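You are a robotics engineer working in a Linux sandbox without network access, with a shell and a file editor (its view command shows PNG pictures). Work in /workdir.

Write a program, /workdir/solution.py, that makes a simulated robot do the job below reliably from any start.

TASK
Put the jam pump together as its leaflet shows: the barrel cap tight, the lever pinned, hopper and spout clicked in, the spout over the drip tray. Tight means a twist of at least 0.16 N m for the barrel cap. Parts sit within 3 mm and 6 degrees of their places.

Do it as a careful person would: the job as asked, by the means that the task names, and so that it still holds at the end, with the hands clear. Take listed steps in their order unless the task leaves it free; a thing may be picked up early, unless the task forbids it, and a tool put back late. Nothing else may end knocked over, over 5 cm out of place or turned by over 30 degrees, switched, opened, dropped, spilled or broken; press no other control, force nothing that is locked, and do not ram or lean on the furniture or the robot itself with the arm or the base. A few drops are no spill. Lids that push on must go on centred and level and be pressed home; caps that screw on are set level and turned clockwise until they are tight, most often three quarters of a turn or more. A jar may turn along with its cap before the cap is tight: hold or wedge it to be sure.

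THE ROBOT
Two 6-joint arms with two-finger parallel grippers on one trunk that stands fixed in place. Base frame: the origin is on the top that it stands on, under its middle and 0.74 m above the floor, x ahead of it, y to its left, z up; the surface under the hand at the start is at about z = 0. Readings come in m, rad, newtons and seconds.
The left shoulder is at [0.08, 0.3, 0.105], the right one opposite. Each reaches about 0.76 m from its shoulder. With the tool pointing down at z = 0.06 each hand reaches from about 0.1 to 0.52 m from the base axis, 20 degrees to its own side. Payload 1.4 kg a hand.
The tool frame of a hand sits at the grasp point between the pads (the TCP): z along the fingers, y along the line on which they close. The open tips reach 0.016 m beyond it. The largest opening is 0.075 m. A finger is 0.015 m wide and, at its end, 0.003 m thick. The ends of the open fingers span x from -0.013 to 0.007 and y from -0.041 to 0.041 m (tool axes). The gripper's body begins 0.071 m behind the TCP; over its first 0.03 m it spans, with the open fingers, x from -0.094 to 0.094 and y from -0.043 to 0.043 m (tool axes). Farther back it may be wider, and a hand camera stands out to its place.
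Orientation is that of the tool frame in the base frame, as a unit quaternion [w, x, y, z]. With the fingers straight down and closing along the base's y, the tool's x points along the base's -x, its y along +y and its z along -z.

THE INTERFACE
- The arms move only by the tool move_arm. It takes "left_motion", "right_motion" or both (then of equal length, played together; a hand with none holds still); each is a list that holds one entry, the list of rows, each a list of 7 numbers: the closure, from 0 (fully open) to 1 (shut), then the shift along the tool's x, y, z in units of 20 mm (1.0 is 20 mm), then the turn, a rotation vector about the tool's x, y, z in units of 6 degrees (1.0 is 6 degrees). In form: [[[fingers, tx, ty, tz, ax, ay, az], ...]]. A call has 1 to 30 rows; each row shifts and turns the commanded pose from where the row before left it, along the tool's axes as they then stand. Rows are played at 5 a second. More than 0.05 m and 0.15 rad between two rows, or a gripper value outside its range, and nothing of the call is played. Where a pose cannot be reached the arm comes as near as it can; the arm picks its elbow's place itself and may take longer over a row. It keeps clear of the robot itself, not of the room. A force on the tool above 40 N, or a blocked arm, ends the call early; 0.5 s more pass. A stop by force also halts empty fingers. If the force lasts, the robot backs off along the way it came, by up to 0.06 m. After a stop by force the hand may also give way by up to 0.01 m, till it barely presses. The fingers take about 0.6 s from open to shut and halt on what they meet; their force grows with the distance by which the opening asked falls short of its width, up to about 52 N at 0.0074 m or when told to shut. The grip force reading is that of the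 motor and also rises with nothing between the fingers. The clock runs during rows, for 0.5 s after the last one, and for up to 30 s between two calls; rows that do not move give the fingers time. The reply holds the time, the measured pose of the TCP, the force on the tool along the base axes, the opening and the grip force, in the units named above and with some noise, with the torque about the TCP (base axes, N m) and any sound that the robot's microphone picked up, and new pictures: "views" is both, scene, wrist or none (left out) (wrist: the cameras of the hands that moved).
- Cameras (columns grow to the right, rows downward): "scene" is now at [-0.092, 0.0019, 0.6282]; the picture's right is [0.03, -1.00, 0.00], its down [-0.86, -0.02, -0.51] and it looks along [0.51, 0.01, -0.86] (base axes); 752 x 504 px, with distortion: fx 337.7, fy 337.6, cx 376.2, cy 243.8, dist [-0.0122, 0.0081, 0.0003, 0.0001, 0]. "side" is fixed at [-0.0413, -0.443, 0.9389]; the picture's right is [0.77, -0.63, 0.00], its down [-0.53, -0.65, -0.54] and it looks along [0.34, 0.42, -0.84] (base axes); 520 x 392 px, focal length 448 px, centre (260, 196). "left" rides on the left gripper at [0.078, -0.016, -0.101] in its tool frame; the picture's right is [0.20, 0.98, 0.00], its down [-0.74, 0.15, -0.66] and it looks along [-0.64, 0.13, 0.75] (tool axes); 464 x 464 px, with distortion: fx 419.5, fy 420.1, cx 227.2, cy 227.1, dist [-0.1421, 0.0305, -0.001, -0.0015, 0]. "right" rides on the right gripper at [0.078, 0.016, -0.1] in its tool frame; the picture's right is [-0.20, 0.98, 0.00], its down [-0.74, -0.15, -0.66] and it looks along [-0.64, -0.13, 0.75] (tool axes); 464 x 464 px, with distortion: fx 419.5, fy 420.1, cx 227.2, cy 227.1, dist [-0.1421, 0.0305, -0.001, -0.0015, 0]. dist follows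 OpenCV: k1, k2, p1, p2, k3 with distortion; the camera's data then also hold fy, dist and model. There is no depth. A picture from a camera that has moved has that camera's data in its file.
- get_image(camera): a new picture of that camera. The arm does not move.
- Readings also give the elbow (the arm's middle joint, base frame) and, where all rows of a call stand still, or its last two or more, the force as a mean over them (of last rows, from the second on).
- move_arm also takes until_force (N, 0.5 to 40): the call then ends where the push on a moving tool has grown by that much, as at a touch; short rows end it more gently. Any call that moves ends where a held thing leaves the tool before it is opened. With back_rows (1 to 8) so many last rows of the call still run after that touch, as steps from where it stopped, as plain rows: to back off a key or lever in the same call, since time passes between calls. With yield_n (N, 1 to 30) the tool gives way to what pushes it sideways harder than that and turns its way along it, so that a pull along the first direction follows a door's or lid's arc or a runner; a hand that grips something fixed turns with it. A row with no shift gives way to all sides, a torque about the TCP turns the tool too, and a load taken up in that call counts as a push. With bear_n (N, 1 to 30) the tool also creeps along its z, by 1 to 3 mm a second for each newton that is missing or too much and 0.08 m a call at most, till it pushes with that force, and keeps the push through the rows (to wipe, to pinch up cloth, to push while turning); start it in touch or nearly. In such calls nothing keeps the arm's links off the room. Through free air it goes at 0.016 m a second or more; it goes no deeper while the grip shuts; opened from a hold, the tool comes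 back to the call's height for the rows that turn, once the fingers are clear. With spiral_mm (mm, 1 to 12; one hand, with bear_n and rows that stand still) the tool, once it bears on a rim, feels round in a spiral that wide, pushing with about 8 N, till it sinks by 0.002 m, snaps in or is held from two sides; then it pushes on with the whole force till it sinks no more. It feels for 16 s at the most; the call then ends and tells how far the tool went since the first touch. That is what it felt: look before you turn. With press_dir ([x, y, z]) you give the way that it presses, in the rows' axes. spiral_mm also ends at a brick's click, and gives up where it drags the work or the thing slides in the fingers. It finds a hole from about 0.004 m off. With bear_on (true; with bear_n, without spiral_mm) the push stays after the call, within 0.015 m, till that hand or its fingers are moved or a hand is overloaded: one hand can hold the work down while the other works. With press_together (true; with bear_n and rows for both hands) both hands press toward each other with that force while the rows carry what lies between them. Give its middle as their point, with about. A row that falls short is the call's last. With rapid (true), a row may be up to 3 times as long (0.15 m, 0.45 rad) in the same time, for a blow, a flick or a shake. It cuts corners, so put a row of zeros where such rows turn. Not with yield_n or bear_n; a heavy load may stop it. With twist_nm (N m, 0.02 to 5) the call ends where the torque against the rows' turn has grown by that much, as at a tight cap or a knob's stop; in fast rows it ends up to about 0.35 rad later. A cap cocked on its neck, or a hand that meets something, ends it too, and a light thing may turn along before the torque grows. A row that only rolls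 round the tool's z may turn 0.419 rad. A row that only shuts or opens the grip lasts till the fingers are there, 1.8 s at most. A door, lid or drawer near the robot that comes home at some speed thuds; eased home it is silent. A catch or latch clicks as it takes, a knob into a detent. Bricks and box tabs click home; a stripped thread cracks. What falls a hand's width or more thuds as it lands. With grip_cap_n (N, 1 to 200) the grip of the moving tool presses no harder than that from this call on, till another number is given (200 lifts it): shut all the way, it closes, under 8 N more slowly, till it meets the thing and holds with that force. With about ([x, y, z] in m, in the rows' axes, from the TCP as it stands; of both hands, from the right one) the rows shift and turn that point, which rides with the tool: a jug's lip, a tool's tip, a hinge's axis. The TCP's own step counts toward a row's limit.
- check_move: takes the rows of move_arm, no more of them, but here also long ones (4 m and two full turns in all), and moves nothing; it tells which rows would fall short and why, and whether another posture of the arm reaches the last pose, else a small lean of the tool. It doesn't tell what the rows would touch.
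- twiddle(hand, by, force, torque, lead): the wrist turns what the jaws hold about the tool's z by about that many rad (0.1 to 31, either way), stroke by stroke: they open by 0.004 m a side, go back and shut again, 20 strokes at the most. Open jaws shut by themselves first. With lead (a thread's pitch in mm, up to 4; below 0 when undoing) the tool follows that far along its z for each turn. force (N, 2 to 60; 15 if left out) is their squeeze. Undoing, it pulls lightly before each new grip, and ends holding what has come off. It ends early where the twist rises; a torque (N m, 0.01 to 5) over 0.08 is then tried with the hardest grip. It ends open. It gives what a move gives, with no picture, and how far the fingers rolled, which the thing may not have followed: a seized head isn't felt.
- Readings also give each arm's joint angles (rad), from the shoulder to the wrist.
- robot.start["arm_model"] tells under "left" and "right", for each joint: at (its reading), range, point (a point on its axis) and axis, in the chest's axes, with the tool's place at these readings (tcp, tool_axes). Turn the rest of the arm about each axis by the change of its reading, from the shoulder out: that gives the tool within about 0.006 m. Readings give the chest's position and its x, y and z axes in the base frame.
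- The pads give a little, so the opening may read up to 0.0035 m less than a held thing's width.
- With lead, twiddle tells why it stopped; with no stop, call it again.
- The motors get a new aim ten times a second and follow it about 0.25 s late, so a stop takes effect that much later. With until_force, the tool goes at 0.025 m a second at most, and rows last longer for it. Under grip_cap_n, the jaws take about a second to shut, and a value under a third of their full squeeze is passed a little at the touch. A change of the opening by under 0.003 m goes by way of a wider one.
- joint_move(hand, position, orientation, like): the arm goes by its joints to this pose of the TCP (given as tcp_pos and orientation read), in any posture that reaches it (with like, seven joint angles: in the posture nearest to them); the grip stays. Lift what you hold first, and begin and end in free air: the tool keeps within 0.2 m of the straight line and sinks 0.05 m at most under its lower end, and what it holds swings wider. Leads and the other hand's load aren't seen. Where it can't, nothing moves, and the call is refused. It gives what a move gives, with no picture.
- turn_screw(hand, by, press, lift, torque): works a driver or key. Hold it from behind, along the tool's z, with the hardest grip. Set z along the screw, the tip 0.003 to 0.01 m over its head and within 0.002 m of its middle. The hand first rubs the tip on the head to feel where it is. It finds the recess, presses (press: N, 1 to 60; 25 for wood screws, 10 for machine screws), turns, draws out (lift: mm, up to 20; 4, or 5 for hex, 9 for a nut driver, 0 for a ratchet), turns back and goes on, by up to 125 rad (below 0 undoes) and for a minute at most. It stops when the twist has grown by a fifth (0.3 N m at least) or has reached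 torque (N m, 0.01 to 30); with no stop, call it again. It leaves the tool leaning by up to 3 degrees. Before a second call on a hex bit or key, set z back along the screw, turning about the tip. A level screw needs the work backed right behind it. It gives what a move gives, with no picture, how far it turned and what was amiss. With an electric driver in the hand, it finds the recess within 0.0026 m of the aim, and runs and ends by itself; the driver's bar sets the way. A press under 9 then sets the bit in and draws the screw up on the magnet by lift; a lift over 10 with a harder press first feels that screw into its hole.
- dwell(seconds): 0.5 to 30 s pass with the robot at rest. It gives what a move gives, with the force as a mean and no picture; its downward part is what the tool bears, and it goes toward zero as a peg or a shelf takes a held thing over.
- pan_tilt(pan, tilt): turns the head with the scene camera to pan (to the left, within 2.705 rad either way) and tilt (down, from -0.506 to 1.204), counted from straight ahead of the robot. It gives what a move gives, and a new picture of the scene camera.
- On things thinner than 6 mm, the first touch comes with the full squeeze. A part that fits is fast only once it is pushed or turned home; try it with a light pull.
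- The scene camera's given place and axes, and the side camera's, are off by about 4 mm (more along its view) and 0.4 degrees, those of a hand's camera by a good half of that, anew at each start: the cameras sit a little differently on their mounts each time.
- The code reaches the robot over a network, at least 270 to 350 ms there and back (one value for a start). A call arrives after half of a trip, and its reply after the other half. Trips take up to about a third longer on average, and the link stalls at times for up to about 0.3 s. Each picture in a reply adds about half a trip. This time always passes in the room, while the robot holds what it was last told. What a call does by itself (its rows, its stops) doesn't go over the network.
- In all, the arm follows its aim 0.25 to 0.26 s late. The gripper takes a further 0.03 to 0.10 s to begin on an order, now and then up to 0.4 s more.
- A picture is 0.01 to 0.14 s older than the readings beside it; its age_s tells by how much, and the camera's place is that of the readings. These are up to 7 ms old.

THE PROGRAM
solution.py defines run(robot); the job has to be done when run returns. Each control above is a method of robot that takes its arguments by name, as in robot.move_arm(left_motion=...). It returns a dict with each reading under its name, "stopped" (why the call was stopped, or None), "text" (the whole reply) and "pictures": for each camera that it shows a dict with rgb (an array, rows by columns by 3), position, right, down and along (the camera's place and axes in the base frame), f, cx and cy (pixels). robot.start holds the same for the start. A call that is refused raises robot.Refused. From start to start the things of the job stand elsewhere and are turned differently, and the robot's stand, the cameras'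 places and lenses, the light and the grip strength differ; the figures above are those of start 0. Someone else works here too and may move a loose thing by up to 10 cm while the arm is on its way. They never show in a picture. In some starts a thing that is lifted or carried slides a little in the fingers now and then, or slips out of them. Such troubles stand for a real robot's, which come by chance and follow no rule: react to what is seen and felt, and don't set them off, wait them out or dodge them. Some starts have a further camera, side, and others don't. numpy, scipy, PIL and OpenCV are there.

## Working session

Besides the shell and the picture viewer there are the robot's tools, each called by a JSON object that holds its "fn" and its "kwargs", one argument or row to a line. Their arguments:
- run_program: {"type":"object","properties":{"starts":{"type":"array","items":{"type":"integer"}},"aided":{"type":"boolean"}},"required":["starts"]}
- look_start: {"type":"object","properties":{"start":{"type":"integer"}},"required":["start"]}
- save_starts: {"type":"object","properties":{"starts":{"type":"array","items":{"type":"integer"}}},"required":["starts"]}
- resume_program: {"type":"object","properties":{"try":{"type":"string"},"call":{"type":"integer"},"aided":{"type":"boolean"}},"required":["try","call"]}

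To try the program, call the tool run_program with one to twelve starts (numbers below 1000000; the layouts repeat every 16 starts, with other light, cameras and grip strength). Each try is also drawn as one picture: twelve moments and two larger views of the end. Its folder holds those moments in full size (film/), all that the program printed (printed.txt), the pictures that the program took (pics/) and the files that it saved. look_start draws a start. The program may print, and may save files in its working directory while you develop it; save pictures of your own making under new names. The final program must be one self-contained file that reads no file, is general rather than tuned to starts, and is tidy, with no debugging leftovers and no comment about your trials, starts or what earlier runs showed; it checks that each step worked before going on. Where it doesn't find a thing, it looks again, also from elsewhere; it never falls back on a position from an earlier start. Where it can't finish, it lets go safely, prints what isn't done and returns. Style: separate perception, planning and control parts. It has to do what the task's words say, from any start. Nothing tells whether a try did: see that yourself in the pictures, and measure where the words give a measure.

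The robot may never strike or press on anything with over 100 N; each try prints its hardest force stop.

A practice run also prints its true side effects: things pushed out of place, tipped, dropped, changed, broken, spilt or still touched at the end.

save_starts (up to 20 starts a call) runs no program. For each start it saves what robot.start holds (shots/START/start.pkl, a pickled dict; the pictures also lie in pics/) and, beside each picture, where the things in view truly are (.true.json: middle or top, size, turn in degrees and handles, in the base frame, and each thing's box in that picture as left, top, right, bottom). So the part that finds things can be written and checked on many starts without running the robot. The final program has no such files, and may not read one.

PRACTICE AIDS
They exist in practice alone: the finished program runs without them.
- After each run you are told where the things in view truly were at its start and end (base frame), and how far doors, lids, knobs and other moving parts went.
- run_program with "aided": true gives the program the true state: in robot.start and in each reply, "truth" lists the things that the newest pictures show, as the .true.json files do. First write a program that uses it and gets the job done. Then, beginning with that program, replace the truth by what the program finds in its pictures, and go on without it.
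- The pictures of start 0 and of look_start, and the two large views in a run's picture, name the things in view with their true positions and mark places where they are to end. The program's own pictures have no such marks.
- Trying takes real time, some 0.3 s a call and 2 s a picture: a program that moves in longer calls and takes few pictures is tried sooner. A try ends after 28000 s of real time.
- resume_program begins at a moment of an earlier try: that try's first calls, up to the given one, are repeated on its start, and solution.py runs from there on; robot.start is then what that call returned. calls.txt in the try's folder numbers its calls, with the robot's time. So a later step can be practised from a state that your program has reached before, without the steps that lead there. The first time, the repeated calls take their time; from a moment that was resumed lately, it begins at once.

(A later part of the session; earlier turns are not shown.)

{"fn": "run_program", "kwargs": {
  "starts": [66,67,70,72,74,76,77,79],
  "aided": true
}}

```text
start 66: the program ran to its end; ended at 1225 s after 665 calls; force stops 0; side effects: none; picture: runs/020_start66/film.png
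truly, at the start (base frame, m): jam pump base middle [0.36, 0.02, 0.083], turned -90.0 degrees; drip tray middle [0.227, 0.309, 0.009], turned 31.0 degrees; valve ball middle [0.475, 0.222, 0.008], turned -146.0 degrees; valve cage middle [0.181, 0.059, 0.015], turned 73.0 degrees; pump piston middle [0.166, -0.144, 0.04], turned 157.0 degrees; pump lever middle [0.486, -0.075, 0.009], turned -176.0 degrees; hinge pin middle [0.213, -0.064, 0.01], turned -92.0 degrees; hopper lid middle [0.488, 0.321, 0.017], turned 58.0 degrees; barrel cap middle [0.331, -0.188, 0.009], turned 4.0 degrees; filling spout middle [0.433, -0.161, 0.021], turned 9.0 degrees; jam hopper middle [0.396, 0.189, 0.052], turned -86.0 degrees; sliding lid middle [0.364, 0.446, 0.014], turned -90.0 degrees; sliding lid middle [0.264, 0.446, 0.014], turned -90.0 degrees; sliding lid middle [0.364, 0.542, 0.014], turned -90.0 degrees; sliding lid middle [0.264, 0.542, 0.014], turned -90.0 degrees; leaflet middle [0.629, 0.02, 0.133], turned -90.0 degrees
truly, at the end (base frame, m): jam pump base middle [0.36, 0.02, 0.083], turned -90.0 degrees; drip tray middle [0.298, 0.033, 0.02], turned -90.0 degrees; valve cage middle [0.414, 0.072, 0.093], turned 103.0 degrees; pump piston middle [0.365, -0.032, 0.1], turned -174.0 degrees; pump lever middle [0.369, -0.032, 0.149], turned -89.0 degrees; hinge pin middle [0.44, -0.041, 0.149], turned 14.0 degrees; hopper lid middle [0.414, 0.072, 0.192], turned 28.0 degrees; barrel cap middle [0.365, -0.032, 0.108], turned 34.0 degrees; filling spout middle [0.324, 0.034, 0.083], turned -91.0 degrees; jam hopper middle [0.414, 0.072, 0.13], turned -102.0 degrees
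Trying again: the spout is not home.
The jam pump is put together.

start 67: the program ran to its end; ended at 1088 s after 609 calls; force stops 0; side effects: none; picture: runs/020_start67/film.png
truly, at the start (base frame, m): jam pump base middle [0.366, 0.115, 0.083], turned -87.0 degrees; drip tray middle [0.105, 0.12, 0.009], turned 85.0 degrees; valve ball middle [0.188, 0.1, 0.008], turned 78.0 degrees; valve cage middle [0.227, 0.203, 0.015], turned 3.0 degrees; pump piston middle [0.181, -0.129, 0.04], turned -157.0 degrees; pump lever middle [0.428, -0.149, 0.009], turned -139.0 degrees; hinge pin middle [0.283, -0.064, 0.01], turned -86.0 degrees; hopper lid middle [0.368, 0.423, 0.017], turned 14.0 degrees; barrel cap middle [0.317, -0.246, 0.009], turned 104.0 degrees; filling spout middle [0.151, 0.292, 0.021], turned -35.0 degrees; jam hopper middle [0.433, 0.291, 0.052], turned 161.0 degrees; sliding lid middle [0.364, 0.546, 0.014], turned -90.0 degrees; leaflet middle [0.629, 0.12, 0.133], turned -90.0 degrees; sliding lid middle [0.264, 0.546, 0.014], turned -90.0 degrees; sliding lid middle [0.364, 0.642, 0.014], turned -90.0 degrees; sliding lid middle [0.264, 0.642, 0.014], turned -90.0 degrees
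truly, at the end (base frame, m): jam pump base middle [0.366, 0.115, 0.083], turned -87.0 degrees; drip tray middle [0.301, 0.125, 0.02], turned 93.0 degrees; valve cage middle [0.417, 0.17, 0.093], turned -24.0 degrees; pump piston middle [0.373, 0.064, 0.1], turned -124.0 degrees; pump lever middle [0.377, 0.063, 0.149], turned -87.0 degrees; hinge pin middle [0.448, 0.058, 0.149], turned 7.0 degrees; hopper lid middle [0.417, 0.169, 0.192], turned -28.0 degrees; barrel cap middle [0.373, 0.064, 0.108], turned 139.0 degrees; filling spout middle [0.329, 0.128, 0.083], turned -88.0 degrees; jam hopper middle [0.417, 0.17, 0.13], turned 148.0 degrees
The jam pump is put together.

start 70: the program ran to its end; ended at 1018 s after 540 calls; force stops 0; side effects: none; picture: runs/020_start70/film.png
truly, at the start (base frame, m): jam pump base middle [0.401, -0.093, 0.083], turned -80.0 degrees; drip tray middle [0.18, -0.162, 0.009], turned -137.0 degrees; valve ball middle [0.289, 0.204, 0.008], turned 51.0 degrees; valve cage middle [0.105, 0.128, 0.015], turned 84.0 degrees; pump piston middle [0.24, 0.047, 0.04], turned 71.0 degrees; pump lever middle [0.456, -0.363, 0.009], turned 12.0 degrees; hinge pin middle [0.25, -0.314, 0.01], turned -86.0 degrees; hopper lid middle [0.392, 0.221, 0.017], turned -98.0 degrees; barrel cap middle [0.281, -0.432, 0.009], turned -2.0 degrees; filling spout middle [0.144, 0.036, 0.021], turned -120.0 degrees; jam hopper middle [0.395, 0.095, 0.052], turned -94.0 degrees; sliding lid middle [0.364, 0.346, 0.014], turned -90.0 degrees; sliding lid middle [0.264, 0.346, 0.014], turned -90.0 degrees; sliding lid middle [0.364, 0.442, 0.014], turned -90.0 degrees; sliding lid middle [0.264, 0.442, 0.014], turned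 -90.0 degrees; leaflet middle [0.629, -0.08, 0.133], turned -90.0 degrees
truly, at the end (base frame, m): jam pump base middle [0.401, -0.093, 0.083], turned -80.0 degrees; drip tray middle [0.337, -0.09, 0.02], turned -80.0 degrees; valve ball middle [0.446, -0.032, 0.068], turned -139.0 degrees; valve cage middle [0.447, -0.033, 0.093], turned 18.0 degrees; pump piston middle [0.415, -0.144, 0.1], turned 35.0 degrees; pump lever middle [0.419, -0.142, 0.149], turned -81.0 degrees; hinge pin middle [0.49, -0.14, 0.149], turned 14.0 degrees; hopper lid middle [0.446, -0.032, 0.192], turned -118.0 degrees; barrel cap middle [0.415, -0.144, 0.108], turned 51.0 degrees; filling spout middle [0.364, -0.086, 0.083], turned -80.0 degrees; jam hopper middle [0.446, -0.033, 0.13], turned -113.0 degrees; sliding lid middle [0.364, 0.346, 0.014], turned -90.0 degrees; sliding lid middle [0.264, 0.346, 0.014], turned -90.0 degrees; sliding lid middle [0.364, 0.442, 0.014], turned -90.0 degrees; sliding lid middle [0.264, 0.442, 0.014], turned -90.0 degrees
The jam pump is put together.

start 72: the program ran to its end; ended at 1096 s after 593 calls; force stops 0; side effects: none; picture: runs/020_start72/film.png
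truly, at the start (base frame, m): jam pump base middle [0.329, -0.317, 0.083], turned -88.0 degrees; drip tray middle [0.171, -0.277, 0.009], turned -95.0 degrees; valve ball middle [0.166, 0.026, 0.008], turned 34.0 degrees; valve cage middle [0.146, -0.114, 0.015], turned -170.0 degrees; pump piston middle [0.275, -0.563, 0.04], turned -87.0 degrees; pump lever middle [0.611, -0.52, 0.009], turned 50.0 degrees; hinge pin middle [0.325, -0.555, 0.01], turned -86.0 degrees; hopper lid middle [0.318, 0.016, 0.017], turned -94.0 degrees; barrel cap middle [0.171, -0.475, 0.009], turned 39.0 degrees; filling spout middle [0.222, -0.072, 0.021], turned 18.0 degrees; jam hopper middle [0.339, -0.122, 0.052], turned -80.0 degrees; sliding lid middle [0.364, 0.242, 0.014], turned -90.0 degrees; sliding lid middle [0.264, 0.242, 0.014], turned -90.0 degrees; sliding lid middle [0.364, 0.146, 0.014], turned -90.0 degrees; leaflet middle [0.58, -0.216, 0.133], turned -89.0 degrees; frozen cocoa dough roll middle [0.245, 0.365, 0.024], turned 50.0 degrees
truly, at the end (base frame, m): jam pump base middle [0.329, -0.317, 0.083], turned -88.0 degrees; drip tray middle [0.265, -0.305, 0.02], turned 92.0 degrees; valve ball middle [0.381, -0.264, 0.068], turned -40.0 degrees; valve cage middle [0.382, -0.263, 0.093], turned 162.0 degrees; pump piston middle [0.336, -0.369, 0.1], turned -58.0 degrees; pump lever middle [0.341, -0.369, 0.149], turned -88.0 degrees; hinge pin middle [0.411, -0.376, 0.149], turned 3.0 degrees; hopper lid middle [0.382, -0.263, 0.192], turned -136.0 degrees; barrel cap middle [0.336, -0.369, 0.108], turned 121.0 degrees; filling spout middle [0.293, -0.303, 0.083], turned -90.0 degrees; jam hopper middle [0.381, -0.263, 0.13], turned -109.0 degrees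; frozen cocoa dough roll middle [0.245, 0.365, 0.024], turned 50.0 degrees; sliding lid middle [0.364, 0.242, 0.014], turned -90.0 degrees; sliding lid middle [0.264, 0.242, 0.014], turned -90.0 degrees; sliding lid middle [0.364, 0.146, 0.014], turned -90.0 degrees; sliding lid middle [0.264, 0.146, 0.014], turned -90.0 degrees
The jam pump is put together.

start 74: the program ran to its end; ended at 1168 s after 618 calls; force stops 0; side effects: none; picture: runs/020_start74/film.png
truly, at the start (base frame, m): jam pump base middle [0.356, 0.008, 0.083], turned -86.0 degrees; drip tray middle [0.143, 0.054, 0.009], turned -124.0 degrees; valve ball middle [0.426, 0.283, 0.008], turned 128.0 degrees; valve cage middle [0.177, 0.315, 0.015], turned -62.0 degrees; pump piston middle [0.44, -0.136, 0.04], turned -145.0 degrees; pump lever middle [0.492, -0.274, 0.009], turned 14.0 degrees; hinge pin middle [0.352, -0.19, 0.01], turned -84.0 degrees; hopper lid middle [0.331, 0.322, 0.017], turned -96.0 degrees; barrel cap middle [0.19, -0.097, 0.009], turned 35.0 degrees; filling spout middle [0.192, 0.226, 0.021], turned 169.0 degrees; jam hopper middle [0.403, 0.18, 0.052], turned -88.0 degrees; sliding lid middle [0.364, 0.446, 0.014], turned -90.0 degrees; sliding lid middle [0.264, 0.446, 0.014], turned -90.0 degrees; sliding lid middle [0.364, 0.542, 0.014], turned -90.0 degrees; sliding lid middle [0.264, 0.542, 0.014], turned -90.0 degrees; leaflet middle [0.588, 0.039, 0.133], turned -87.0 degrees
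truly, at the end (base frame, m): jam pump base middle [0.356, 0.008, 0.083], turned -86.0 degrees; drip tray middle [0.293, 0.017, 0.02], turned -86.0 degrees; valve cage middle [0.406, 0.063, 0.093], turned -133.0 degrees; pump piston middle [0.364, -0.043, 0.1], turned -142.0 degrees; pump lever middle [0.369, -0.044, 0.149], turned -86.0 degrees; hinge pin middle [0.44, -0.048, 0.149], turned 18.0 degrees; hopper lid middle [0.407, 0.063, 0.192], turned -138.0 degrees; barrel cap middle [0.364, -0.044, 0.108], turned 23.0 degrees; filling spout middle [0.319, 0.02, 0.083], turned -87.0 degrees; jam hopper middle [0.406, 0.063, 0.13], turned -99.0 degrees
The jam pump is put together.

start 76: the program ran to its end; ended at 2917 s after 1057 calls; force stops 0; side effects: none; picture: runs/020_start76/film.png
truly, at the start (base frame, m): jam pump base middle [0.383, 0.041, 0.083], turned -88.0 degrees; drip tray middle [0.214, -0.028, 0.009], turned 168.0 degrees; valve ball middle [0.172, 0.2, 0.008], turned -152.0 degrees; valve cage middle [0.172, 0.418, 0.015], turned 3.0 degrees; pump piston middle [0.244, 0.116, 0.04], turned -162.0 degrees; pump lever middle [0.104, -0.113, 0.009], turned 168.0 degrees; hinge pin middle [0.336, -0.208, 0.01], turned -108.0 degrees; hopper lid middle [0.402, 0.375, 0.017], turned 166.0 degrees; barrel cap middle [0.409, -0.12, 0.009], turned 61.0 degrees; filling spout middle [0.283, 0.375, 0.021], turned 107.0 degrees; jam hopper middle [0.362, 0.215, 0.052], turned -100.0 degrees; sliding lid middle [0.364, 0.496, 0.014], turned -90.0 degrees; sliding lid middle [0.264, 0.496, 0.014], turned -90.0 degrees; leaflet middle [0.627, 0.105, 0.133], turned -91.0 degrees; sliding lid middle [0.364, 0.592, 0.014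], turned -90.0 degrees; sliding lid middle [0.264, 0.592, 0.014], turned -90.0 degrees
truly, at the end (base frame, m): jam pump base middle [0.383, 0.041, 0.083], turned -88.0 degrees; drip tray middle [0.32, 0.053, 0.02], turned -89.0 degrees; valve ball middle [0.435, 0.094, 0.068], turned -164.0 degrees; valve cage middle [0.433, 0.102, 0.096], turned -132.0 degrees; pump piston middle [0.39, -0.011, 0.1], turned -159.0 degrees; pump lever middle [0.394, -0.011, 0.149], turned -88.0 degrees; hinge pin middle [0.465, -0.017, 0.149], turned 16.0 degrees; hopper lid middle [0.461, 0.044, 0.094], turned 140.0 degrees; barrel cap middle [0.39, -0.011, 0.108], turned 67.0 degrees; filling spout middle [0.347, 0.054, 0.083], turned -88.0 degrees; jam hopper middle [0.417, 0.177, 0.065], turned 155.0 degrees
Trying again: the cage is not home.
Trying again: the hopper is not where it was.
The hopper went home by feel and lies nowhere else, but the cameras do not show it.
Trying again: the lid is not where it was.
Trying again: the lid is not where it was.
Trying again: the lid is not where it was.
Trying again: the lid is not where it was.
Trying again: the lid is not where it was.
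Trying again: the lid is not where it was.
Trying again: the lid is not where it was.
Trying again: the lid is not where it was.
Stopped, because the lid is not where it was. Not done: lid.

start 77: the program ran to its end; ended at 1502 s after 688 calls; force stops 0; side effects: none; picture: runs/020_start77/film.png
truly, at the start (base frame, m): jam pump base middle [0.25, 0.161, 0.083], turned -94.0 degrees; drip tray middle [-0.046, 0.234, 0.009], turned -16.0 degrees; valve ball middle [0.281, 0.426, 0.008], turned 5.0 degrees; valve cage middle [0.098, 0.46, 0.015], turned 5.0 degrees; pump piston middle [0.33, -0.019, 0.04], turned 151.0 degrees; pump lever middle [-0.084, 0.069, 0.009], turned -9.0 degrees; hinge pin middle [0.092, 0.086, 0.01], turned -67.0 degrees; hopper lid middle [0.374, 0.486, 0.017], turned -46.0 degrees; barrel cap middle [0.243, -0.046, 0.009], turned -133.0 degrees; filling spout middle [-0.045, 0.483, 0.021], turned 1.0 degrees; jam hopper middle [0.225, 0.332, 0.052], turned -93.0 degrees; sliding lid middle [0.214, 0.596, 0.014], turned -90.0 degrees; sliding lid middle [0.214, 0.692, 0.014], turned -90.0 degrees; sliding lid middle [0.114, 0.596, 0.014], turned -90.0 degrees; sliding lid middle [0.114, 0.692, 0.014], turned -90.0 degrees; frozen cocoa dough roll middle [0.095, 0.815, 0.024], turned 50.0 degrees
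truly, at the end (base frame, m): jam pump base middle [0.25, 0.161, 0.083], turned -94.0 degrees; drip tray middle [0.189, 0.18, 0.02], turned 86.0 degrees; valve ball middle [0.308, 0.209, 0.068], turned -97.0 degrees; valve cage middle [0.308, 0.209, 0.093], turned -28.0 degrees; pump piston middle [0.252, 0.109, 0.1], turned 161.0 degrees; pump lever middle [0.256, 0.109, 0.149], turned -94.0 degrees; hinge pin middle [0.326, 0.095, 0.149], turned 11.0 degrees; hopper lid middle [0.308, 0.209, 0.192], turned -95.0 degrees; barrel cap middle [0.252, 0.109, 0.108], turned -117.0 degrees; filling spout middle [0.215, 0.177, 0.083], turned -94.0 degrees; jam hopper middle [0.307, 0.209, 0.13], turned -157.0 degrees; leaflet middle [0.481, 0.17, 0.133], turned -90.0 degrees
Trying again: the hopper is not where it was.
The hopper went home by feel and lies nowhere else, but the cameras do not show it.
The jam pump is put together.

start 79: the program ran to its end; ended at 1226 s after 654 calls; force stops 0; side effects: none; picture: runs/020_start79/film.png
truly, at the start (base frame, m): jam pump base middle [0.376, -0.38, 0.083], turned -86.0 degrees; drip tray middle [0.347, -0.566, 0.009], turned -80.0 degrees; valve ball middle [0.176, -0.052, 0.008], turned 128.0 degrees; valve cage middle [0.408, -0.094, 0.015], turned 61.0 degrees; pump piston middle [0.133, -0.542, 0.04], turned -79.0 degrees; pump lever middle [0.471, -0.608, 0.009], turned 21.0 degrees; hinge pin middle [0.134, -0.454, 0.01], turned -87.0 degrees; hopper lid middle [0.299, -0.089, 0.017], turned -86.0 degrees; barrel cap middle [0.212, -0.7, 0.009], turned -83.0 degrees; filling spout middle [0.15, -0.22, 0.021], turned 109.0 degrees; jam hopper middle [0.4, -0.21, 0.052], turned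 -90.0 degrees; tin carrier middle [0.419, 0.37, 0.032], turned -90.0 degrees; locking bar middle [0.505, 0.37, 0.009], turned -90.0 degrees; frozen cocoa dough roll middle [0.245, 0.265, 0.024], turned 50.0 degrees; frozen cocoa dough roll middle [0.245, 0.335, 0.024], turned -20.0 degrees; sliding lid middle [0.364, 0.142, 0.014], turned -90.0 degrees
truly, at the end (base frame, m): jam pump base middle [0.376, -0.38, 0.083], turned -86.0 degrees; drip tray middle [0.312, -0.371, 0.02], turned -87.0 degrees; valve ball middle [0.426, -0.325, 0.068], turned 49.0 degrees; valve cage middle [0.427, -0.325, 0.093], turned 51.0 degrees; pump piston middle [0.384, -0.432, 0.1], turned -35.0 degrees; pump lever middle [0.388, -0.432, 0.149], turned -87.0 degrees; hinge pin middle [0.46, -0.437, 0.149], turned 8.0 degrees; hopper lid middle [0.426, -0.325, 0.192], turned -128.0 degrees; barrel cap middle [0.384, -0.432, 0.108], turned -32.0 degrees; filling spout middle [0.339, -0.368, 0.083], turned -87.0 degrees; jam hopper middle [0.427, -0.325, 0.13], turned -100.0 degrees; frozen cocoa dough roll middle [0.245, 0.335, 0.024], turned -20.0 degrees; frozen cocoa dough roll middle [0.245, 0.265, 0.024], turned 50.0 degrees; frozen plain dough roll middle [0.245, 0.405, 0.024], turned 120.0 degrees
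The jam pump is put together.
```

```bash
cd /workdir; python dev/sum.py 020 | cut -c1-330
```

```text
== 020_start66

 44 tray: 1.10l . True [0.1 1. 0.8] T [ 1.3 -0.1 0.8] tilt 0 yaw 0 
 92 ball: 0.60l True [-24. 0. 0.] T [ 0.7 -0.3 0. ] tilt 33 
 124 cage: 1.46l . True [0.5 1.4 1.7] T [-0.3 -0.3 0.5] tilt 0 
 164 piston: 1.58l . True [-0.9 0.4 0.2] T [-0.3 0.1 0. ] tilt 0 
 209 cap: 1.60r . True [-6.1 0.2 0.6] T [-0.3 0.1 0. ] tilt 0 
 336 lever: 1.08r/rest . 1.24r . . True [0.6 0.4 0.6] T [-1.6 0.1 0.1] tilt 0 yaw 0 
 438 pin: 0.92r . True [1. 0.9 1.4] T [-0.7 1.1 -0. ] tilt 92 yaw 103 
 499 spout: 1.38r . {540 heard: pop} True [0.2 0.5 0.9] T [-1.6 0.8 2.6] tilt 1 yaw -3 [545 the spout is not home] 1.50l . True [-1. 0.5 0.2] T [-1.6 -0.2 1.6] tilt 0 yaw -1 
 588 hopper: 1.58l . True [0.2 0.3 0.2] T [-0.3 -0.3 0. ] tilt 0 
 625 lid: 1.57l . True [-0.2 0.8 0.2] T [-0.3 -0.3 0.7] tilt 0 
 665 END  [
== 020_start67

 50 tray: 0.96l . True [-0. 0.3 1. ] T [-1.1 0.3 0.8] tilt 0 yaw -180 
 91 ball: 0.71l True [-24. 0. 0.] T [ 0.5 -0.1 0. ] tilt 73 
 117 cage: 1.44l . True [0.6 1.5 1.5] T [-0.5 -0. 0.5] tilt 0 
 157 piston: 1.59l . True [0.3 0.4 0.1] T [-1. -0.2 0. ] tilt 0 
 196 cap: 1.59r . True [-6.4 0.1 0.8] T [-1. 0.8 0. ] tilt 0 
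 333 lever: 1.23l . . True [0.8 0.6 0.6] T [-1.2 1.5 0.1] tilt 0 yaw -1 
 384 pin: 0.93r . True [-0.5 1.5 0.3] T [-0.8 0.8 -0. ] tilt 92 yaw 97 
 447 spout: 0.49l/rest . 0.61l {503 heard: pop} . True [-0.5 0.2 0.5] T [-1.9 0.7 1.6] tilt 0 yaw -1 
 526 hopper: 1.58l . True [-0.1 0.7 0.4] T [-0.5 -0. 0. ] tilt 0 
 563 lid: 1.58l . True [-0.4 0.5 0.1] T [-0.5 -1. 0.7] tilt 0 
 609 END  [
== 020_start70

 41 tray: 1.11l . True [-0.2 1.3 0.7] T [0.8 1. 0.8] tilt 0 yaw 0 
 84 ball: 0.63r True [-24. 0. 0.] T [ 0.6 -0. 0. ] tilt 116 
 110 cage: 1.45r . True [0.8 1.6 1.6] T [ 1.4 -1.2 0.5] tilt 0 
 148 piston: 1.60r . True [0.3 0.2 0.2] T [-0.4 -0.6 0. ] tilt 0 
 188 cap: 1.61r . True [-6.1 0.4 0.7] T [-1.4 -0.4 0. ] tilt 0 
 307 lever: 1.45r/rest . 1.47r . . True [0.3 0.8 1.1] T [-2.4 0.9 0.1] tilt 0 yaw -1 
 380 pin: 0.82r . True [-0.2 0.5 0.3] T [-1.2 0.3 -0. ] tilt 92 yaw 95 
 426 spout: 1.31l . True [-1.3 0.6 1.8] T [-0.8 -0.9 1.6] tilt 0 yaw 0 
 462 hopper: 1.57r . True [0.3 0. 0.3] T [ 0.4 -1. 0. ] tilt 0 
 499 lid: 1.09l . True [-0.5 0.8 0.3] T [ 0.6 -0. 0.7] tilt 0 
 540 END  [
== 020_start72

 40 tray: 0.96r . True [-1.3 1.3 1. ] T [-0.2 1.1 0.8] tilt 0 yaw 180 
 87 ball: 0.78r True [-24. 0. 0.] T [-0.5 -1.1 0. ] tilt 10 
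 113 cage: 1.45r . True [0.1 1.3 1.5] T [ 0.6 -0.2 0.5] tilt 0 
 151 piston: 1.60r . True [-0.3 0.1 0.1] T [-0.1 -0.1 0. ] tilt 0 
 196 cap: 1.55r . True [-6. 0.1 0.4] T [-0.1 -0.1 0. ] tilt 0 
 329 lever: 0.37r/rest . 1.32r/rest . 1.57r . . True [0.5 0.4 0.5] T [-0.4 -0.3 0.1] tilt 0 yaw 0 
 438 pin: 0.73r . True [-0.2 0.3 0.9] T [ 0.2 0.2 -0. ] tilt 92 yaw 92 
 483 spout: 1.51r . True [-1.4 0.8 0.6] T [-1.1 1. 1.6] tilt 0 yaw -2 
 522 hopper: 1.59r . True [0.1 0.2 0.2] T [-0.4 -0.1 0. ] tilt 0 
 553 lid: 1.58r . True [-0. 0.1 0.1] T [ 0.6 -0.2 0.7] tilt 0 
 593 END  [
== 020_start74

 47 tray: 1.11l . True [0.1 0.9 0.6] T [1.1 0.3 0.8] tilt 0 yaw 0 
 86 ball: 0.69l True [-24. 0. 0.] T [ 0.4 -1. 0. ] tilt 40 
 124 cage: 1.10l/rest . 1.46r . True [-0.9 0.5 1.6] T [-0.6 -0.9 0.5] tilt 0 
 194 piston: 1.59r . True [-0.5 0.3 0.3] T [-0.9 0.7 0. ] tilt 0 
 244 cap: 1.59r . True [-6.6 0.5 0.2] T [-0.9 -0.3 0. ] tilt 0 
 371 lever: 1.27r/rest . 1.52r . . True [0.7 0.5 0.9] T [-1.3 -0.7 0.1] tilt 0 yaw 0 
 453 pin: 0.90r . True [1. 0.7 0.5] T [-0.8 0.3 -0. ] tilt 92 yaw 104 
 505 spout: 1.24l . True [-0.9 0.1 0.4] T [-1.7 0.4 1.6] tilt 0 yaw -1 
 539 hopper: 1.59l . True [-0.1 0.4 0.3] T [-0.6 -0.9 0. ] tilt 0 
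 579 lid: 1.57l . True [-0.4 0.3 0.2] T [ 0.4 -1. 0.7] tilt 0 
 618 END  [
== 020_start76

 47 tray: 1.10r . . . . True [0.1 0.3 1. ] T [0.8 1.1 0.8] tilt 0 yaw -1 
 118 ball: 0.65l True [-24. 0. 0.] T [-0.5 -1.1 0. ] tilt 39 
 148 cage: 1.44l . True [1.2 1.7 1.7] T [ 0.6 -0.2 0.5] tilt 0 [185 the cage is not home] 0.68l . True [-0.8 0.7 1.4] T [ 0.6 -0.2 0.5] tilt 0 
 205 piston: 1.58l . True [-0.2 0. 0.5] T [-0.1 -0.1 0. ] tilt 0 
 245 cap: 1.59r . True [-6.3 0.1 0.4] T [-0.1 -0.1 0. ] tilt 0 
 373 lever: 0.87l . . True [-0.8 1.8 0.7] T [-0.4 -0.3 0.1] tilt 0 yaw 0 
 425 pin: 0.91r . True [0.8 0.6 0.1] T [-0.8 1.2 -0. ] tilt 92 yaw 104 
 477 spout: 0.76l/rest . 1.02l {525 heard: pop} . True [-1.5 1. 0.5] T [-1.1 0. 1.6] tilt 0 yaw 0 
 552 hopper: 1.58l . None [0.6 1.3 0.2] T [-0.4 -0.1 0. ] tilt 0 [605 the hopper is not where it was] <605 lose hopper [0.435, 0.095, 0.13] 0> {620 heard: pop} None [0. 0. 0.] T [-15.5 83.4 -65. ] tilt 118 
 650 lid: 1.55l . None [-9.6 0.4 0.2] T [ 23.8 -52. -97.3] tilt 29 [702 the lid is not where it was] <702 lose lid [0.461, 0.044, 0.094] 29> None [0. 0. 0.] T [ 23.8 -52. -97.3] tilt 29 [746 the lid is not where it was] <746 lose lid [0.461, 0.044, 0.094] 29> None [0. 0. 0.] T [ 23.8 -52. -97.3] tilt 29 [788 the lid is not where
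 1057 END  ['lid'
== 020_start77

 59 tray: 1.26l/rest . 1.14r . True [-0. 0.8 0.6] T [1.2 0.6 0.8] tilt 0 yaw -180 
 142 ball: 0.79l True [-24. 0. 0.] T [ 0.2 -0.4 0. ] tilt 138 
 168 cage: 1.44l . True [0.5 1.1 1.6] T [ 0.2 -0.4 0.5] tilt 0 
 211 piston: 1.56r . True [0.4 0.3 0.3] T [0.3 0.4 0. ] tilt 0 
 259 cap: 1.61l . True [-5.8 0.8 0.4] T [-0.7 0.3 0. ] tilt 0 
 383 lever: 0.65l/rest . 0.56l . . True [0.6 0.5 0.7] T [-0.9 -0.4 0.1] tilt 0 yaw 0 
 463 pin: 0.94r . True [0.9 0.1 0.7] T [-0.3 1.5 -0. ] tilt 92 yaw 104 
 521 spout: 1.50l . True [-0.6 0.5 0.1] T [-1.6 -0.7 1.6] tilt 0 yaw 0 
 557 hopper: 1.50l . None [-0.2 0.5 0.3] T [-0.8 -0.4 0. ] tilt 0 [604 the hopper is not where it was] <604 lose hopper [0.307, 0.209, 0.13] 0> {626 heard: pop} None [0.9 0.4 0.2] T [ 0.2 -0.4 1. ] tilt 0 
 647 lid: 1.57l . True [-0.5 0.6 0.1] T [ 0.2 -0.4 0.7] tilt 0 
 688 END  [
== 020_start79

 48 tray: 1.14r . . True [-0.4 0.8 0.6] T [0.1 0.3 0.8] tilt 0 yaw -1 
 108 ball: 0.71r True [-24. 0. 0.] T [-0.6 -0.9 0. ] tilt 69 
 138 cage: 1.44r . True [0.5 1.3 1.5] T [ 0.4 -1. 0.5] tilt 0 
 177 piston: 1.60r . True [0.3 0.6 0.3] T [-0.9 -0.3 0. ] tilt 0 
 230 cap: 1.60r . True [-5.8 0.8 0.9] T [-0.9 -0.3 0. ] tilt 0 
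 362 lever: 0.81r/rest . 1.29r . . True [0.5 0.1 0.5] T [-2.3 -0.6 0.1] tilt 0 yaw -1 
 446 pin: 0.81r . True [0.2 0.3 0.9] T [-0.9 -0.7 -0. ] tilt 92 yaw 94 
 496 spout: 0.50r/rest . 0.95r {547 heard: pop} . True [-0.7 0.2 0.6] T [-1.7 0.4 1.6] tilt 0 yaw -1 
 569 hopper: 1.58r . True [0.1 0.5 0.3] T [ 0.4 -1. 0. ] tilt 0 
 611 lid: 1.58r . True [-0.1 1. 0. ] T [-0.6 -0.9 0.7] tilt 0 
 654 END  [
```

```bash
cd /workdir; awk '$1>=583 && $1<=650' runs/020_start76/log.txt | grep -v "bear\|settle\|focus" | cut -c1-210 | head -70; awk '$1>=588 && $1<=647' runs/020_start77/log.txt | grep  "seating\|hopper\|TEXT" | cut -c1-210 | head -40
```

```text
 584    push hopper -30/35/-1 in hand [54.8 46.3 86.4] [170.7   0.1 -53.5] vs truth [-0.5  0.7  0.2]
 591    TEXT heard: snap
 592    inserted hopper short 0.0 [0.078, 0.182]
 595      fit l base OK  sup 0.72 n 170 sur 0.8 d [ 0.3  0.1 -0.6] [0.  0.  0.1] vs truth [ 0.1 -0.1  0.1]
 595    seating hopper False slant 0.68 [0.2 0.8 0.1] vs truth [-0.5  0.2  0.5]
 595      fit l hopper BAD sup 0.54 n 236 sur 0.1 d [ 0.1 -0.1 -0.1] [ 0.3 -0.2 -0. ] vs truth [-0.5  0.2  0.5]
 595     route left 2 0.2s
 599      fit l base OK  sup 0.65 n 620 sur 1.1 d [-0.3 -0.4 -0. ] [ 0.1 -0.1 -0.1] vs truth [ 0.2 -0.1  0.1]
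 599      fit l ball BAD None vs truth [0.4 1.3 0.3]
 599      fit l piston BAD sup 0.87 n 25 sur 0.5 d [-0.2  0.7  0.9] [ 0.1 -0.2 -0. ] vs truth [ 0.2  0.4 -0.2]
 599      fit l pin OK  sup 0.67 n 76 sur 1.0 d [ 0.7 -0.6 -0.6] [ 0.1 -0.   0.3] vs truth [ 0.1 -1.2 -0.4]
 599      fit l spout OK  sup 0.60 n 58 sur 2.7 d [-1.8  1.   1.3] [-0.2  0.1 -0. ] vs truth [-0.8 -0.2 -0.3]
 599      fit l hopper OK  sup 0.66 n 554 sur 0.2 d [-0.5 -0.4 -0.1] [ 0.1 -0.   0. ] vs truth [0.2 0.4 0.5]
 599      fit l leaflet BAD None vs truth [ 2.1 -0.2 -0.6]
 599    seating hopper False slant 0.70 [0.2 0.2 0.2] vs truth [0.2 0.4 0.5]
 599      fit l hopper BAD sup 0.66 n 554 sur 0.0 d [-0.1 -0.  -0.1] [-0. -0.  0.] vs truth [0.2 0.4 0.5]
 599     route left 1 0.0s
 602      fit l base OK  sup 0.73 n 311 sur 1.5 d [0.6 0.7 1. ] [-0.1 -0.1  0.1] vs truth [ 0.1 -0.1  0.1]
 602      fit l ball BAD None vs truth [0.4 1.3 0.3]
 602      fit l spout OK  sup 0.67 n 167 sur 3.5 d [-0.3 -0.5  1.2] [ 0.5  1.2 -2.2] vs truth [-0.5  0.4  0.1]
 602      fit l hopper OK  sup 0.66 n 561 sur 0.3 d [ 0.  -0.4 -1.2] [ 0.1 -0.1  0. ] vs truth [ 0.3  0.5 -0.5]
 602      fit l leaflet BAD sup 0.82 n 38 sur 1.9 d [-3.7 -0.7  1.7] [ 0.1  0.2 -0.2] vs truth [ 2.1 -0.2 -0.6]
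 602    seating hopper False slant 0.64 [-0.8  0.3  0.3] vs truth [ 0.3  0.5 -0.5]
 602      fit l hopper BAD sup 0.66 n 561 sur 0.1 d [-0.1 -0.3 -0.3] [ 0. -0.  0.] vs truth [ 0.3  0.5 -0.5]
 602     route left 1 0.0s
 605      fit l base BAD sup 0.48 n 570 sur 1.7 d [-0.5 -0.1  1. ] [ 0.1 -0.  -0.1] vs truth [ 0.1 -0.1  0.1]
 605      fit l tray OK  sup 0.76 n 151 sur 2.3 d [-2.1 -2.5 -4.6] [ 0.1 -0.   0.1] vs truth [-0.6  0.4 -0.6]
 605      fit l ball BAD None vs truth [0.4 1.3 0.3]
 605      fit l cage BAD sup 0.47 n 46 sur 2.2 d [0.5 1.4 2.5] [-0.1 -0.  -0.1] vs truth [-0.4  0.6 -1.1]
 605      fit l piston BAD sup 0.56 n 30 sur 0.2 d [-0.1  0.  -0.1] [-0.1  0.2  0. ] vs truth [ 0.2  0.4 -0.2]
 605      fit l cap BAD sup 0.62 n 171 sur 2.2 d [0.  0.2 1.4] [ 0.1 -0.1 -0.1] vs truth [ 0.4 -0.   0.6]
 605      fit l lever OK  sup 0.66 n 214 sur 3.5 d [0.3 0.4 1.3] [-0.3  0.3  0.2] vs truth [ 2.4 -0.5  0.1]
 605      fit l pin BAD sup 0.52 n 54 sur 7.0 d [-4.2  3.4  3. ] [ 0.3 -0.5 -0.1] vs truth [ 0.2 -1.3 -0.4]
 605      fit l hopper OK  sup 0.63 n 580 sur 0.6 d [-0.9  1.3  1.3] [ 0.   0.2 -0. ] vs truth [ 0.3 -0.8  0.9]
 605    seating hopper False slant 0.56 [0.6 1.3 0.2] vs truth [ 0.3 -0.8  0.9]
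 605      fit l hopper BAD sup 0.63 n 581 sur 0.0 d [-0.1  0.1 -0.1] [-0. -0.  0.] vs truth [ 0.3 -0.8  0.9]
 605   INSPECT hopper None [0.6 1.3 0.2] TRUE off [-0.4 -0.1  0. ] tilt 0
 605 TROUBLE the hopper is not where it was
 605   LOSE hopper {'name': 'jam hopper', 'centre': [0.435, 0.095, 0.13], 'size': [0.094, 0.092, 0.104], 'yaw': -98.0, 'tilt': 0, 'foot_top_z': [0.078, 0.182]}
 606    misses lid False sup 0.84 n 342 sur 0.7
 606     route left 1 0.0s
 608    misses lid False sup 0.86 n 342 sur 0.6
 608    sight hopper 1.04 no  far err 634 tilt 70/0
 608   scan scene camera missing ['hopper'] 5.0s
 609    misses lid False sup 0.85 n 342 sur 0.8
 609   scan scene camera missing ['hopper'] 0.7s
 610    misses lid False sup 0.84 n 345 sur 0.7
 610   scan scene camera missing ['hopper'] 0.7s
 610     route left 1 0.0s
 613      fit l base BAD None vs truth [ 0.1 -0.   0.1]
 613    sight hopper 0.65 no  close err 666 tilt 0/0
 613   scan left camera missing ['hopper'] 4.5s
 613     route left 1 0.0s
 616      fit l base BAD None vs truth [ 0.1 -0.   0.1]
 616    sight hopper 0.63 no  close err 613 tilt 71/0
 616   scan left camera missing ['hopper'] 5.0s
 616     route left 1 0.0s
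 619      fit l base BAD None vs truth [ 0.1 -0.   0.1]
 619   scan left camera missing ['hopper'] 5.0s
 619     route left 1 0.0s
 620    TEXT heard: pop
 621      fit l base BAD sup 0.50 n 308 sur 3.5 d [-0.4 -3.  -0.3] [-0.1  0.  -0.3] vs truth [ 0.1 -0.   0.1]
 621      fit l ball BAD None vs truth [0.4 1.3 0.3]
 621      fit l cage OK  sup 0.82 n 52 sur 3.5 d [-2.5 -3.3 -0. ] [-0.2  0.1 -0.4] vs truth [-0.5  0.5 -1.1]
 621   scan left camera missing ['hopper'] 1.5s
 621     route left 1 0.0s
 624      fit l base OK  sup 0.70 n 604 sur 0.5 d [-0.4 -0.3 -0.2] [-0. -0. -0.] vs truth [ 0.1 -0.1  0.1]
 624      fit l ball BAD None vs truth [-0.6  1.3  0.3]
 624      fit l cage BAD sup 0.21 n 28 sur 2.2 d [ 0.3 -0.7 -0.7] [ 0.1  0.1 -0.1] vs truth [ 2.2 -6.6 -4.1]
 624      fit l piston BAD None vs truth [ 0.2  0.4 -0.2]
 589    TEXT heard: snap
 590    inserted hopper short 0.0 [0.078, 0.182]
 594    seating hopper False slant 0.70 [0.  1.  0.1] vs truth [-0.  -0.   0.2]
 594      fit l hopper BAD sup 0.53 n 220 sur 0.4 d [-1.2 -0.7 -0.4] [ 0.1 -0.  -0. ] vs truth [-0.  -0.   0.2]
 598      fit l hopper OK  sup 0.63 n 586 sur 0.1 d [-0.2 -0.4 -0.2] [ 0.2 -0.1  0. ] vs truth [0.5 0.3 0.1]
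 598    seating hopper False slant 0.58 [-0.1  0.5  0.3] vs truth [0.5 0.3 0.1]
 598      fit l hopper BAD sup 0.63 n 586 sur 0.0 d [-0.  0. -0.] [ 0. -0. -0.] vs truth [0.5 0.3 0.1]
 601      fit l hopper OK  sup 0.63 n 587 sur 0.1 d [-0.4 -0.1 -0.1] [-0.1  0.   0. ] vs truth [ 0.7  0.2 -0. ]
 601    seating hopper False slant 0.64 [-0.2  0.5  0.3] vs truth [ 0.7  0.2 -0. ]
 601      fit l hopper BAD sup 0.63 n 587 sur 0.0 d [-0.  -0.  -0.1] [-0.  0.  0.] vs truth [ 0.7  0.2 -0. ]
 604      fit l hopper BAD sup 0.58 n 587 sur 0.2 d [ 0.1  0.1 -0.6] [ 0.3 -0.2  0. ] vs truth [ 0.8  0.2 -0. ]
 604    seating hopper False slant 0.53 [-0.2  0.5  0.3] vs truth [ 0.8  0.2 -0. ]
 604      fit l hopper BAD sup 0.58 n 587 sur 0.2 d [ 0.1  0.1 -0.6] [ 0.3 -0.2  0. ] vs truth [ 0.8  0.2 -0. ]
 604   INSPECT hopper None [-0.2  0.5  0.3] TRUE off [-0.8 -0.4  0. ] tilt 0
 604 TROUBLE the hopper is not where it was
 604   LOSE hopper {'name': 'jam hopper', 'centre': [0.307, 0.209, 0.13], 'size': [0.094, 0.092, 0.104], 'yaw': -157.0, 'tilt': 0, 'foot_top_z': [0.078, 0.182]}
 607    sight hopper 0.85 no  far err 502 tilt 70/0
 607   scan scene camera missing ['hopper'] 2.9s
 608   scan scene camera missing ['hopper'] 1.0s
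 609    sight hopper 0.67 no  far err 352 tilt 71/0
 609   scan scene camera missing ['hopper'] 1.4s
 612   scan left camera missing ['hopper'] 2.5s
 615   scan left camera missing ['hopper'] 1.4s
 619   scan left camera missing ['hopper'] 0.5s
 621   scan left camera missing ['hopper'] 0.2s
 623   scan left camera missing ['hopper'] 0.6s
 625   scan left camera missing ['hopper'] 0.5s
 626    TEXT heard: pop
 628   scan right camera missing ['hopper'] 1.1s
 632   scan right camera missing ['hopper'] 1.3s
 635   scan left camera missing ['hopper'] 0.5s
 638   scan right camera missing ['hopper'] 0.9s
 641      fit l hopper BAD sup 0.60 n 578 sur 0.3 d [-0.2  0.2  1.1] [-0.1  0.3  0. ] vs truth [-0.4  0.5 -0.8]
 641    seating hopper False slant 0.68 [0. 0. 0.] vs truth [-0.4  0.5 -0.8]
 641      fit l hopper BAD sup 0.60 n 578 sur 0.3 d [-0.2  0.2  1.1] [-0.1  0.3  0. ] vs truth [-0.4  0.5 -0.8]
 644      fit r hopper OK  sup 0.68 n 576 sur 0.2 d [-0.   0.3  1. ] [-0.   0.2  0. ] vs truth [-0.2  0.9  0.1]
 644    seating hopper False slant 0.65 [0.9 0.4 0.2] vs truth [-0.2  0.9  0.1]
 644      fit r hopper BAD sup 0.68 n 576 sur 0.0 d [-0.  -0.1  0.1] [ 0. -0. -0.] vs truth [-0.2  0.9  0.1]
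 647      fit l hopper BAD sup 0.60 n 586 sur 0.2 d [-0.2  0.3  0.6] [-0.   0.1  0. ] vs truth [-0.2  0.9  0.1]
 647    seating hopper False slant 0.56 [0.9 0.4 0.2] vs truth [-0.2  0.9  0.1]
```

```bash
cd /workdir; awk '$1>=168 && $1<=205' runs/020_start76/log.txt | grep -v "settle\|focus" | cut -c1-230 | head -40; cat dev/snap.py | head -30
```

```text
 169      fit l cage OK  sup 0.84 n 153 sur 0.7 d [-0.3 -0.  -0.1] [ 0.   0.3 -0. ] vs truth [ 1.2  1.  -1.5]
 169      fit l base OK  sup 0.72 n 466 sur 0.7 d [-0.1  0.2  0.1] [ 0.  -0.   0.1] vs truth [0.4 0.  0.1]
 169      fit l ball BAD None vs truth [0.4 1.2 0.2]
 170    push cage -30/25 in hand [10.4  0.2 34. ] [  -0.  -154.7    0.2] vs truth [ 0.7  0.2 -2.1]
 171     bear F0.0 at [54.9 51.8 95.7] off [ 0.6 -0.5  2.5] rot [-0.1 -0.1  0.1] Fread [-0.7  0.5 -0.1] w 10.7 Tz 0.00
 172     bear F2.5 at [53.9 52.6 91.1] off [-0.4  0.3 -1.5] rot [0.  0.4 0. ] Fread [ 2.  -1.6  1.6] w 10.7 Tz 0.00
 173     bear F2.5 at [54.5 52.2 85.7] off [ 0.2 -0.1 -2.5] rot [0.2 0.1 0. ] Fread [ 0.7 -0.4 -0.6] w 10.7 Tz -0.01
 174     bear F2.5 at [54.8 52.2 80.7] off [ 0.5 -0.1 -1.9] rot [0.  0.2 0.1] Fread [ 0.7 -0.2  1. ] w 10.7 Tz 0.02
 175     bear F2.5 at [54.6 52.1 76.7] off [ 0.3 -0.2 -1.1] rot [0.  0.2 0.1] Fread [0.  0.3 2.1] w 10.7 Tz -0.02
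 176     bear F2.5 at [54.4 51.7 76.5] off [ 0.1 -0.6  2.8] rot [0.  0.1 0. ] Fread [0.6 0.6 4.4] w 10.7 Tz -0.01
 177     bear F4.0 at [54.5 51.4 76.9] off [ 0.2 -0.9  3.4] rot [-0.2 -0.3  0. ] Fread [-1.   1.2  3.1] w 10.7 Tz -0.05
 181      fit l cage BAD sup 0.59 n 14 sur 1.3 d [-0.6 -0.2  0.8] [-0.   0.3 -0. ] vs truth [ 0.8  1.1 -1.7]
 181    inserted cage short 4.6 [0.084, 0.114]
 185      fit l base OK  sup 0.68 n 445 sur 1.0 d [ 0.7  0.6 -0.2] [ 0.1 -0.1  0.1] vs truth [0.4 0.  0.1]
 185    seating cage 0.30 slant 0.73 [1.2 1.7 1.7] vs truth [-2.6  1.1  0.9]
 185   INSPECT cage True [1.2 1.7 1.7] TRUE off [ 0.6 -0.2  0.5] tilt 0
 185 TROUBLE the cage is not home
 186    misses lid False sup 0.88 n 198 sur 0.7
 186    misses hopper False sup 0.78 n 543 sur 0.5
 186    misses lever False sup 0.94 n 290 sur 0.4
 186    misses cap False sup 0.90 n 214 sur 0.1
 186    misses piston False sup 0.81 n 324 sur 0.9
 186    misses spout False None
 186    misses pin False sup 0.83 n 166 sur 0.6
 186   MOVE cage 0.68 left ('-28/47', array([-8.3,  0. , 32.3])) False  0.5s
 187     route left 1 0.0s
 190      fit l cage OK  sup 0.73 n 56 sur 0.9 d [-1.4  0.2 -0.3] [-0.4 -0.4 -0. ] vs truth [-3.4  1.3  0.7]
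 190      fit l leaflet BAD None vs truth [-2.6  0.1 -0.5]
 192      fit l cage OK  sup 0.57 n 54 sur 1.6 d [ 2.1 -0.3 -1.1] [ 0.5 -0.   0. ] vs truth [-2.6  1.1  0.2]
 192      fit l ball BAD None vs truth [0.4 1.3 0.2]
 196     shut w 10.7 F 18.2 True
 197      fit l cage BAD sup 0.80 n 8 sur 2.8 d [-2.6 -0.1  1.3] [-0.1  5.3 -0. ] vs truth [-3.9  2.4 -1.1]
 197    push cage -30/47 in hand [18.   0.  28.5] [  -0.  -134.9   -0. ] vs truth [-3.9  2.4 -1.1]
 198     bear F0.0 at [52.1 54.6 77.3] off [-2.2  2.3  3. ] rot [ 0.  -0.2  0.1] Fread [-4.5  3.   2.3] w 10.7 Tz 0.03
 199     bear F2.5 at [52.4 54.3 77.9] off [-1.9  2.   3.6] rot [ 0.1 -0.1 -0. ] Fread [-4.1  1.6  5.2] w 10.7 Tz -0.01
 200     bear F4.0 at [52.8 54.4 78.3] off [-1.5  2.1  3.4] rot [-0.  -0.1  0.1] Fread [-3.4  0.9  7.6] w 10.7 Tz 0.01
 202      fit l cage BAD sup 0.83 n 8 sur 2.8 d [-2.6 -0.1  1.4] [-0.1  5.3 -0. ] vs truth [-3.1  2.9 -2. ]
 202    inserted cage short -0.7 [0.078, 0.109]
 205      fit l base OK  sup 0.76 n 413 sur 0.9 d [0.8 0.2 0.3] [ 0.1 -0.1  0. ] vs truth [0.4 0.  0.1]
 205    seating cage 0.28 slant 0.49 [-0.8  0.7  1.4] vs truth [-0.3  0.6 -1.1]
"replays a run through its own solution.py and dumps the belief before each wrist picture is used (snaps.pkl)"
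import sys,os,pickle,importlib.util; sys.path.insert(0,'/workdir')
from dev.rec import read
run=sys.argv[1]; R=read(run)
os.makedirs('/workdir/tmp/rp/'+run,exist_ok=True); os.chdir('/workdir/tmp/rp/'+run)
spec=importlib.util.spec_from_file_location('sol','/workdir/runs/%s/solution.py'%run); S=importlib.util.module_from_spec(spec); sys.modules['sol']=S; spec.loader.exec_module(S)
out=open('/workdir/runs/%s/snaps.pkl'%run,'wb')
@S.wrapm(S.Arm,'look')
def _(o,s):
    p=o(s); import inspect
    pickle.dump((S.DEV['rec'].n,s.hand,[f.function for f in inspect.stack(0)[2:9] if f.function not in('_','<lambda>')],vars(s.belief)),out); out.flush(); return p
class Fake:
    class Refused(Exception): pass
    def __init__(s): s.start=R[0][3]; s.i=0
    def __getattr__(s,k):
        def f(**a):
            s.i+=1
            if s.i>=len(R): raise S.Halt
            n,kk,aa,r=R[s.i]
            if kk!=k or a.keys()!=aa.keys(): print('diverged',s.i); raise S.Halt
            return r
        return f
F=Fake(); S.run(F); print(run,F.i,len(R))
os.system('rm -rf /workdir/tmp/rp/'+run)
```

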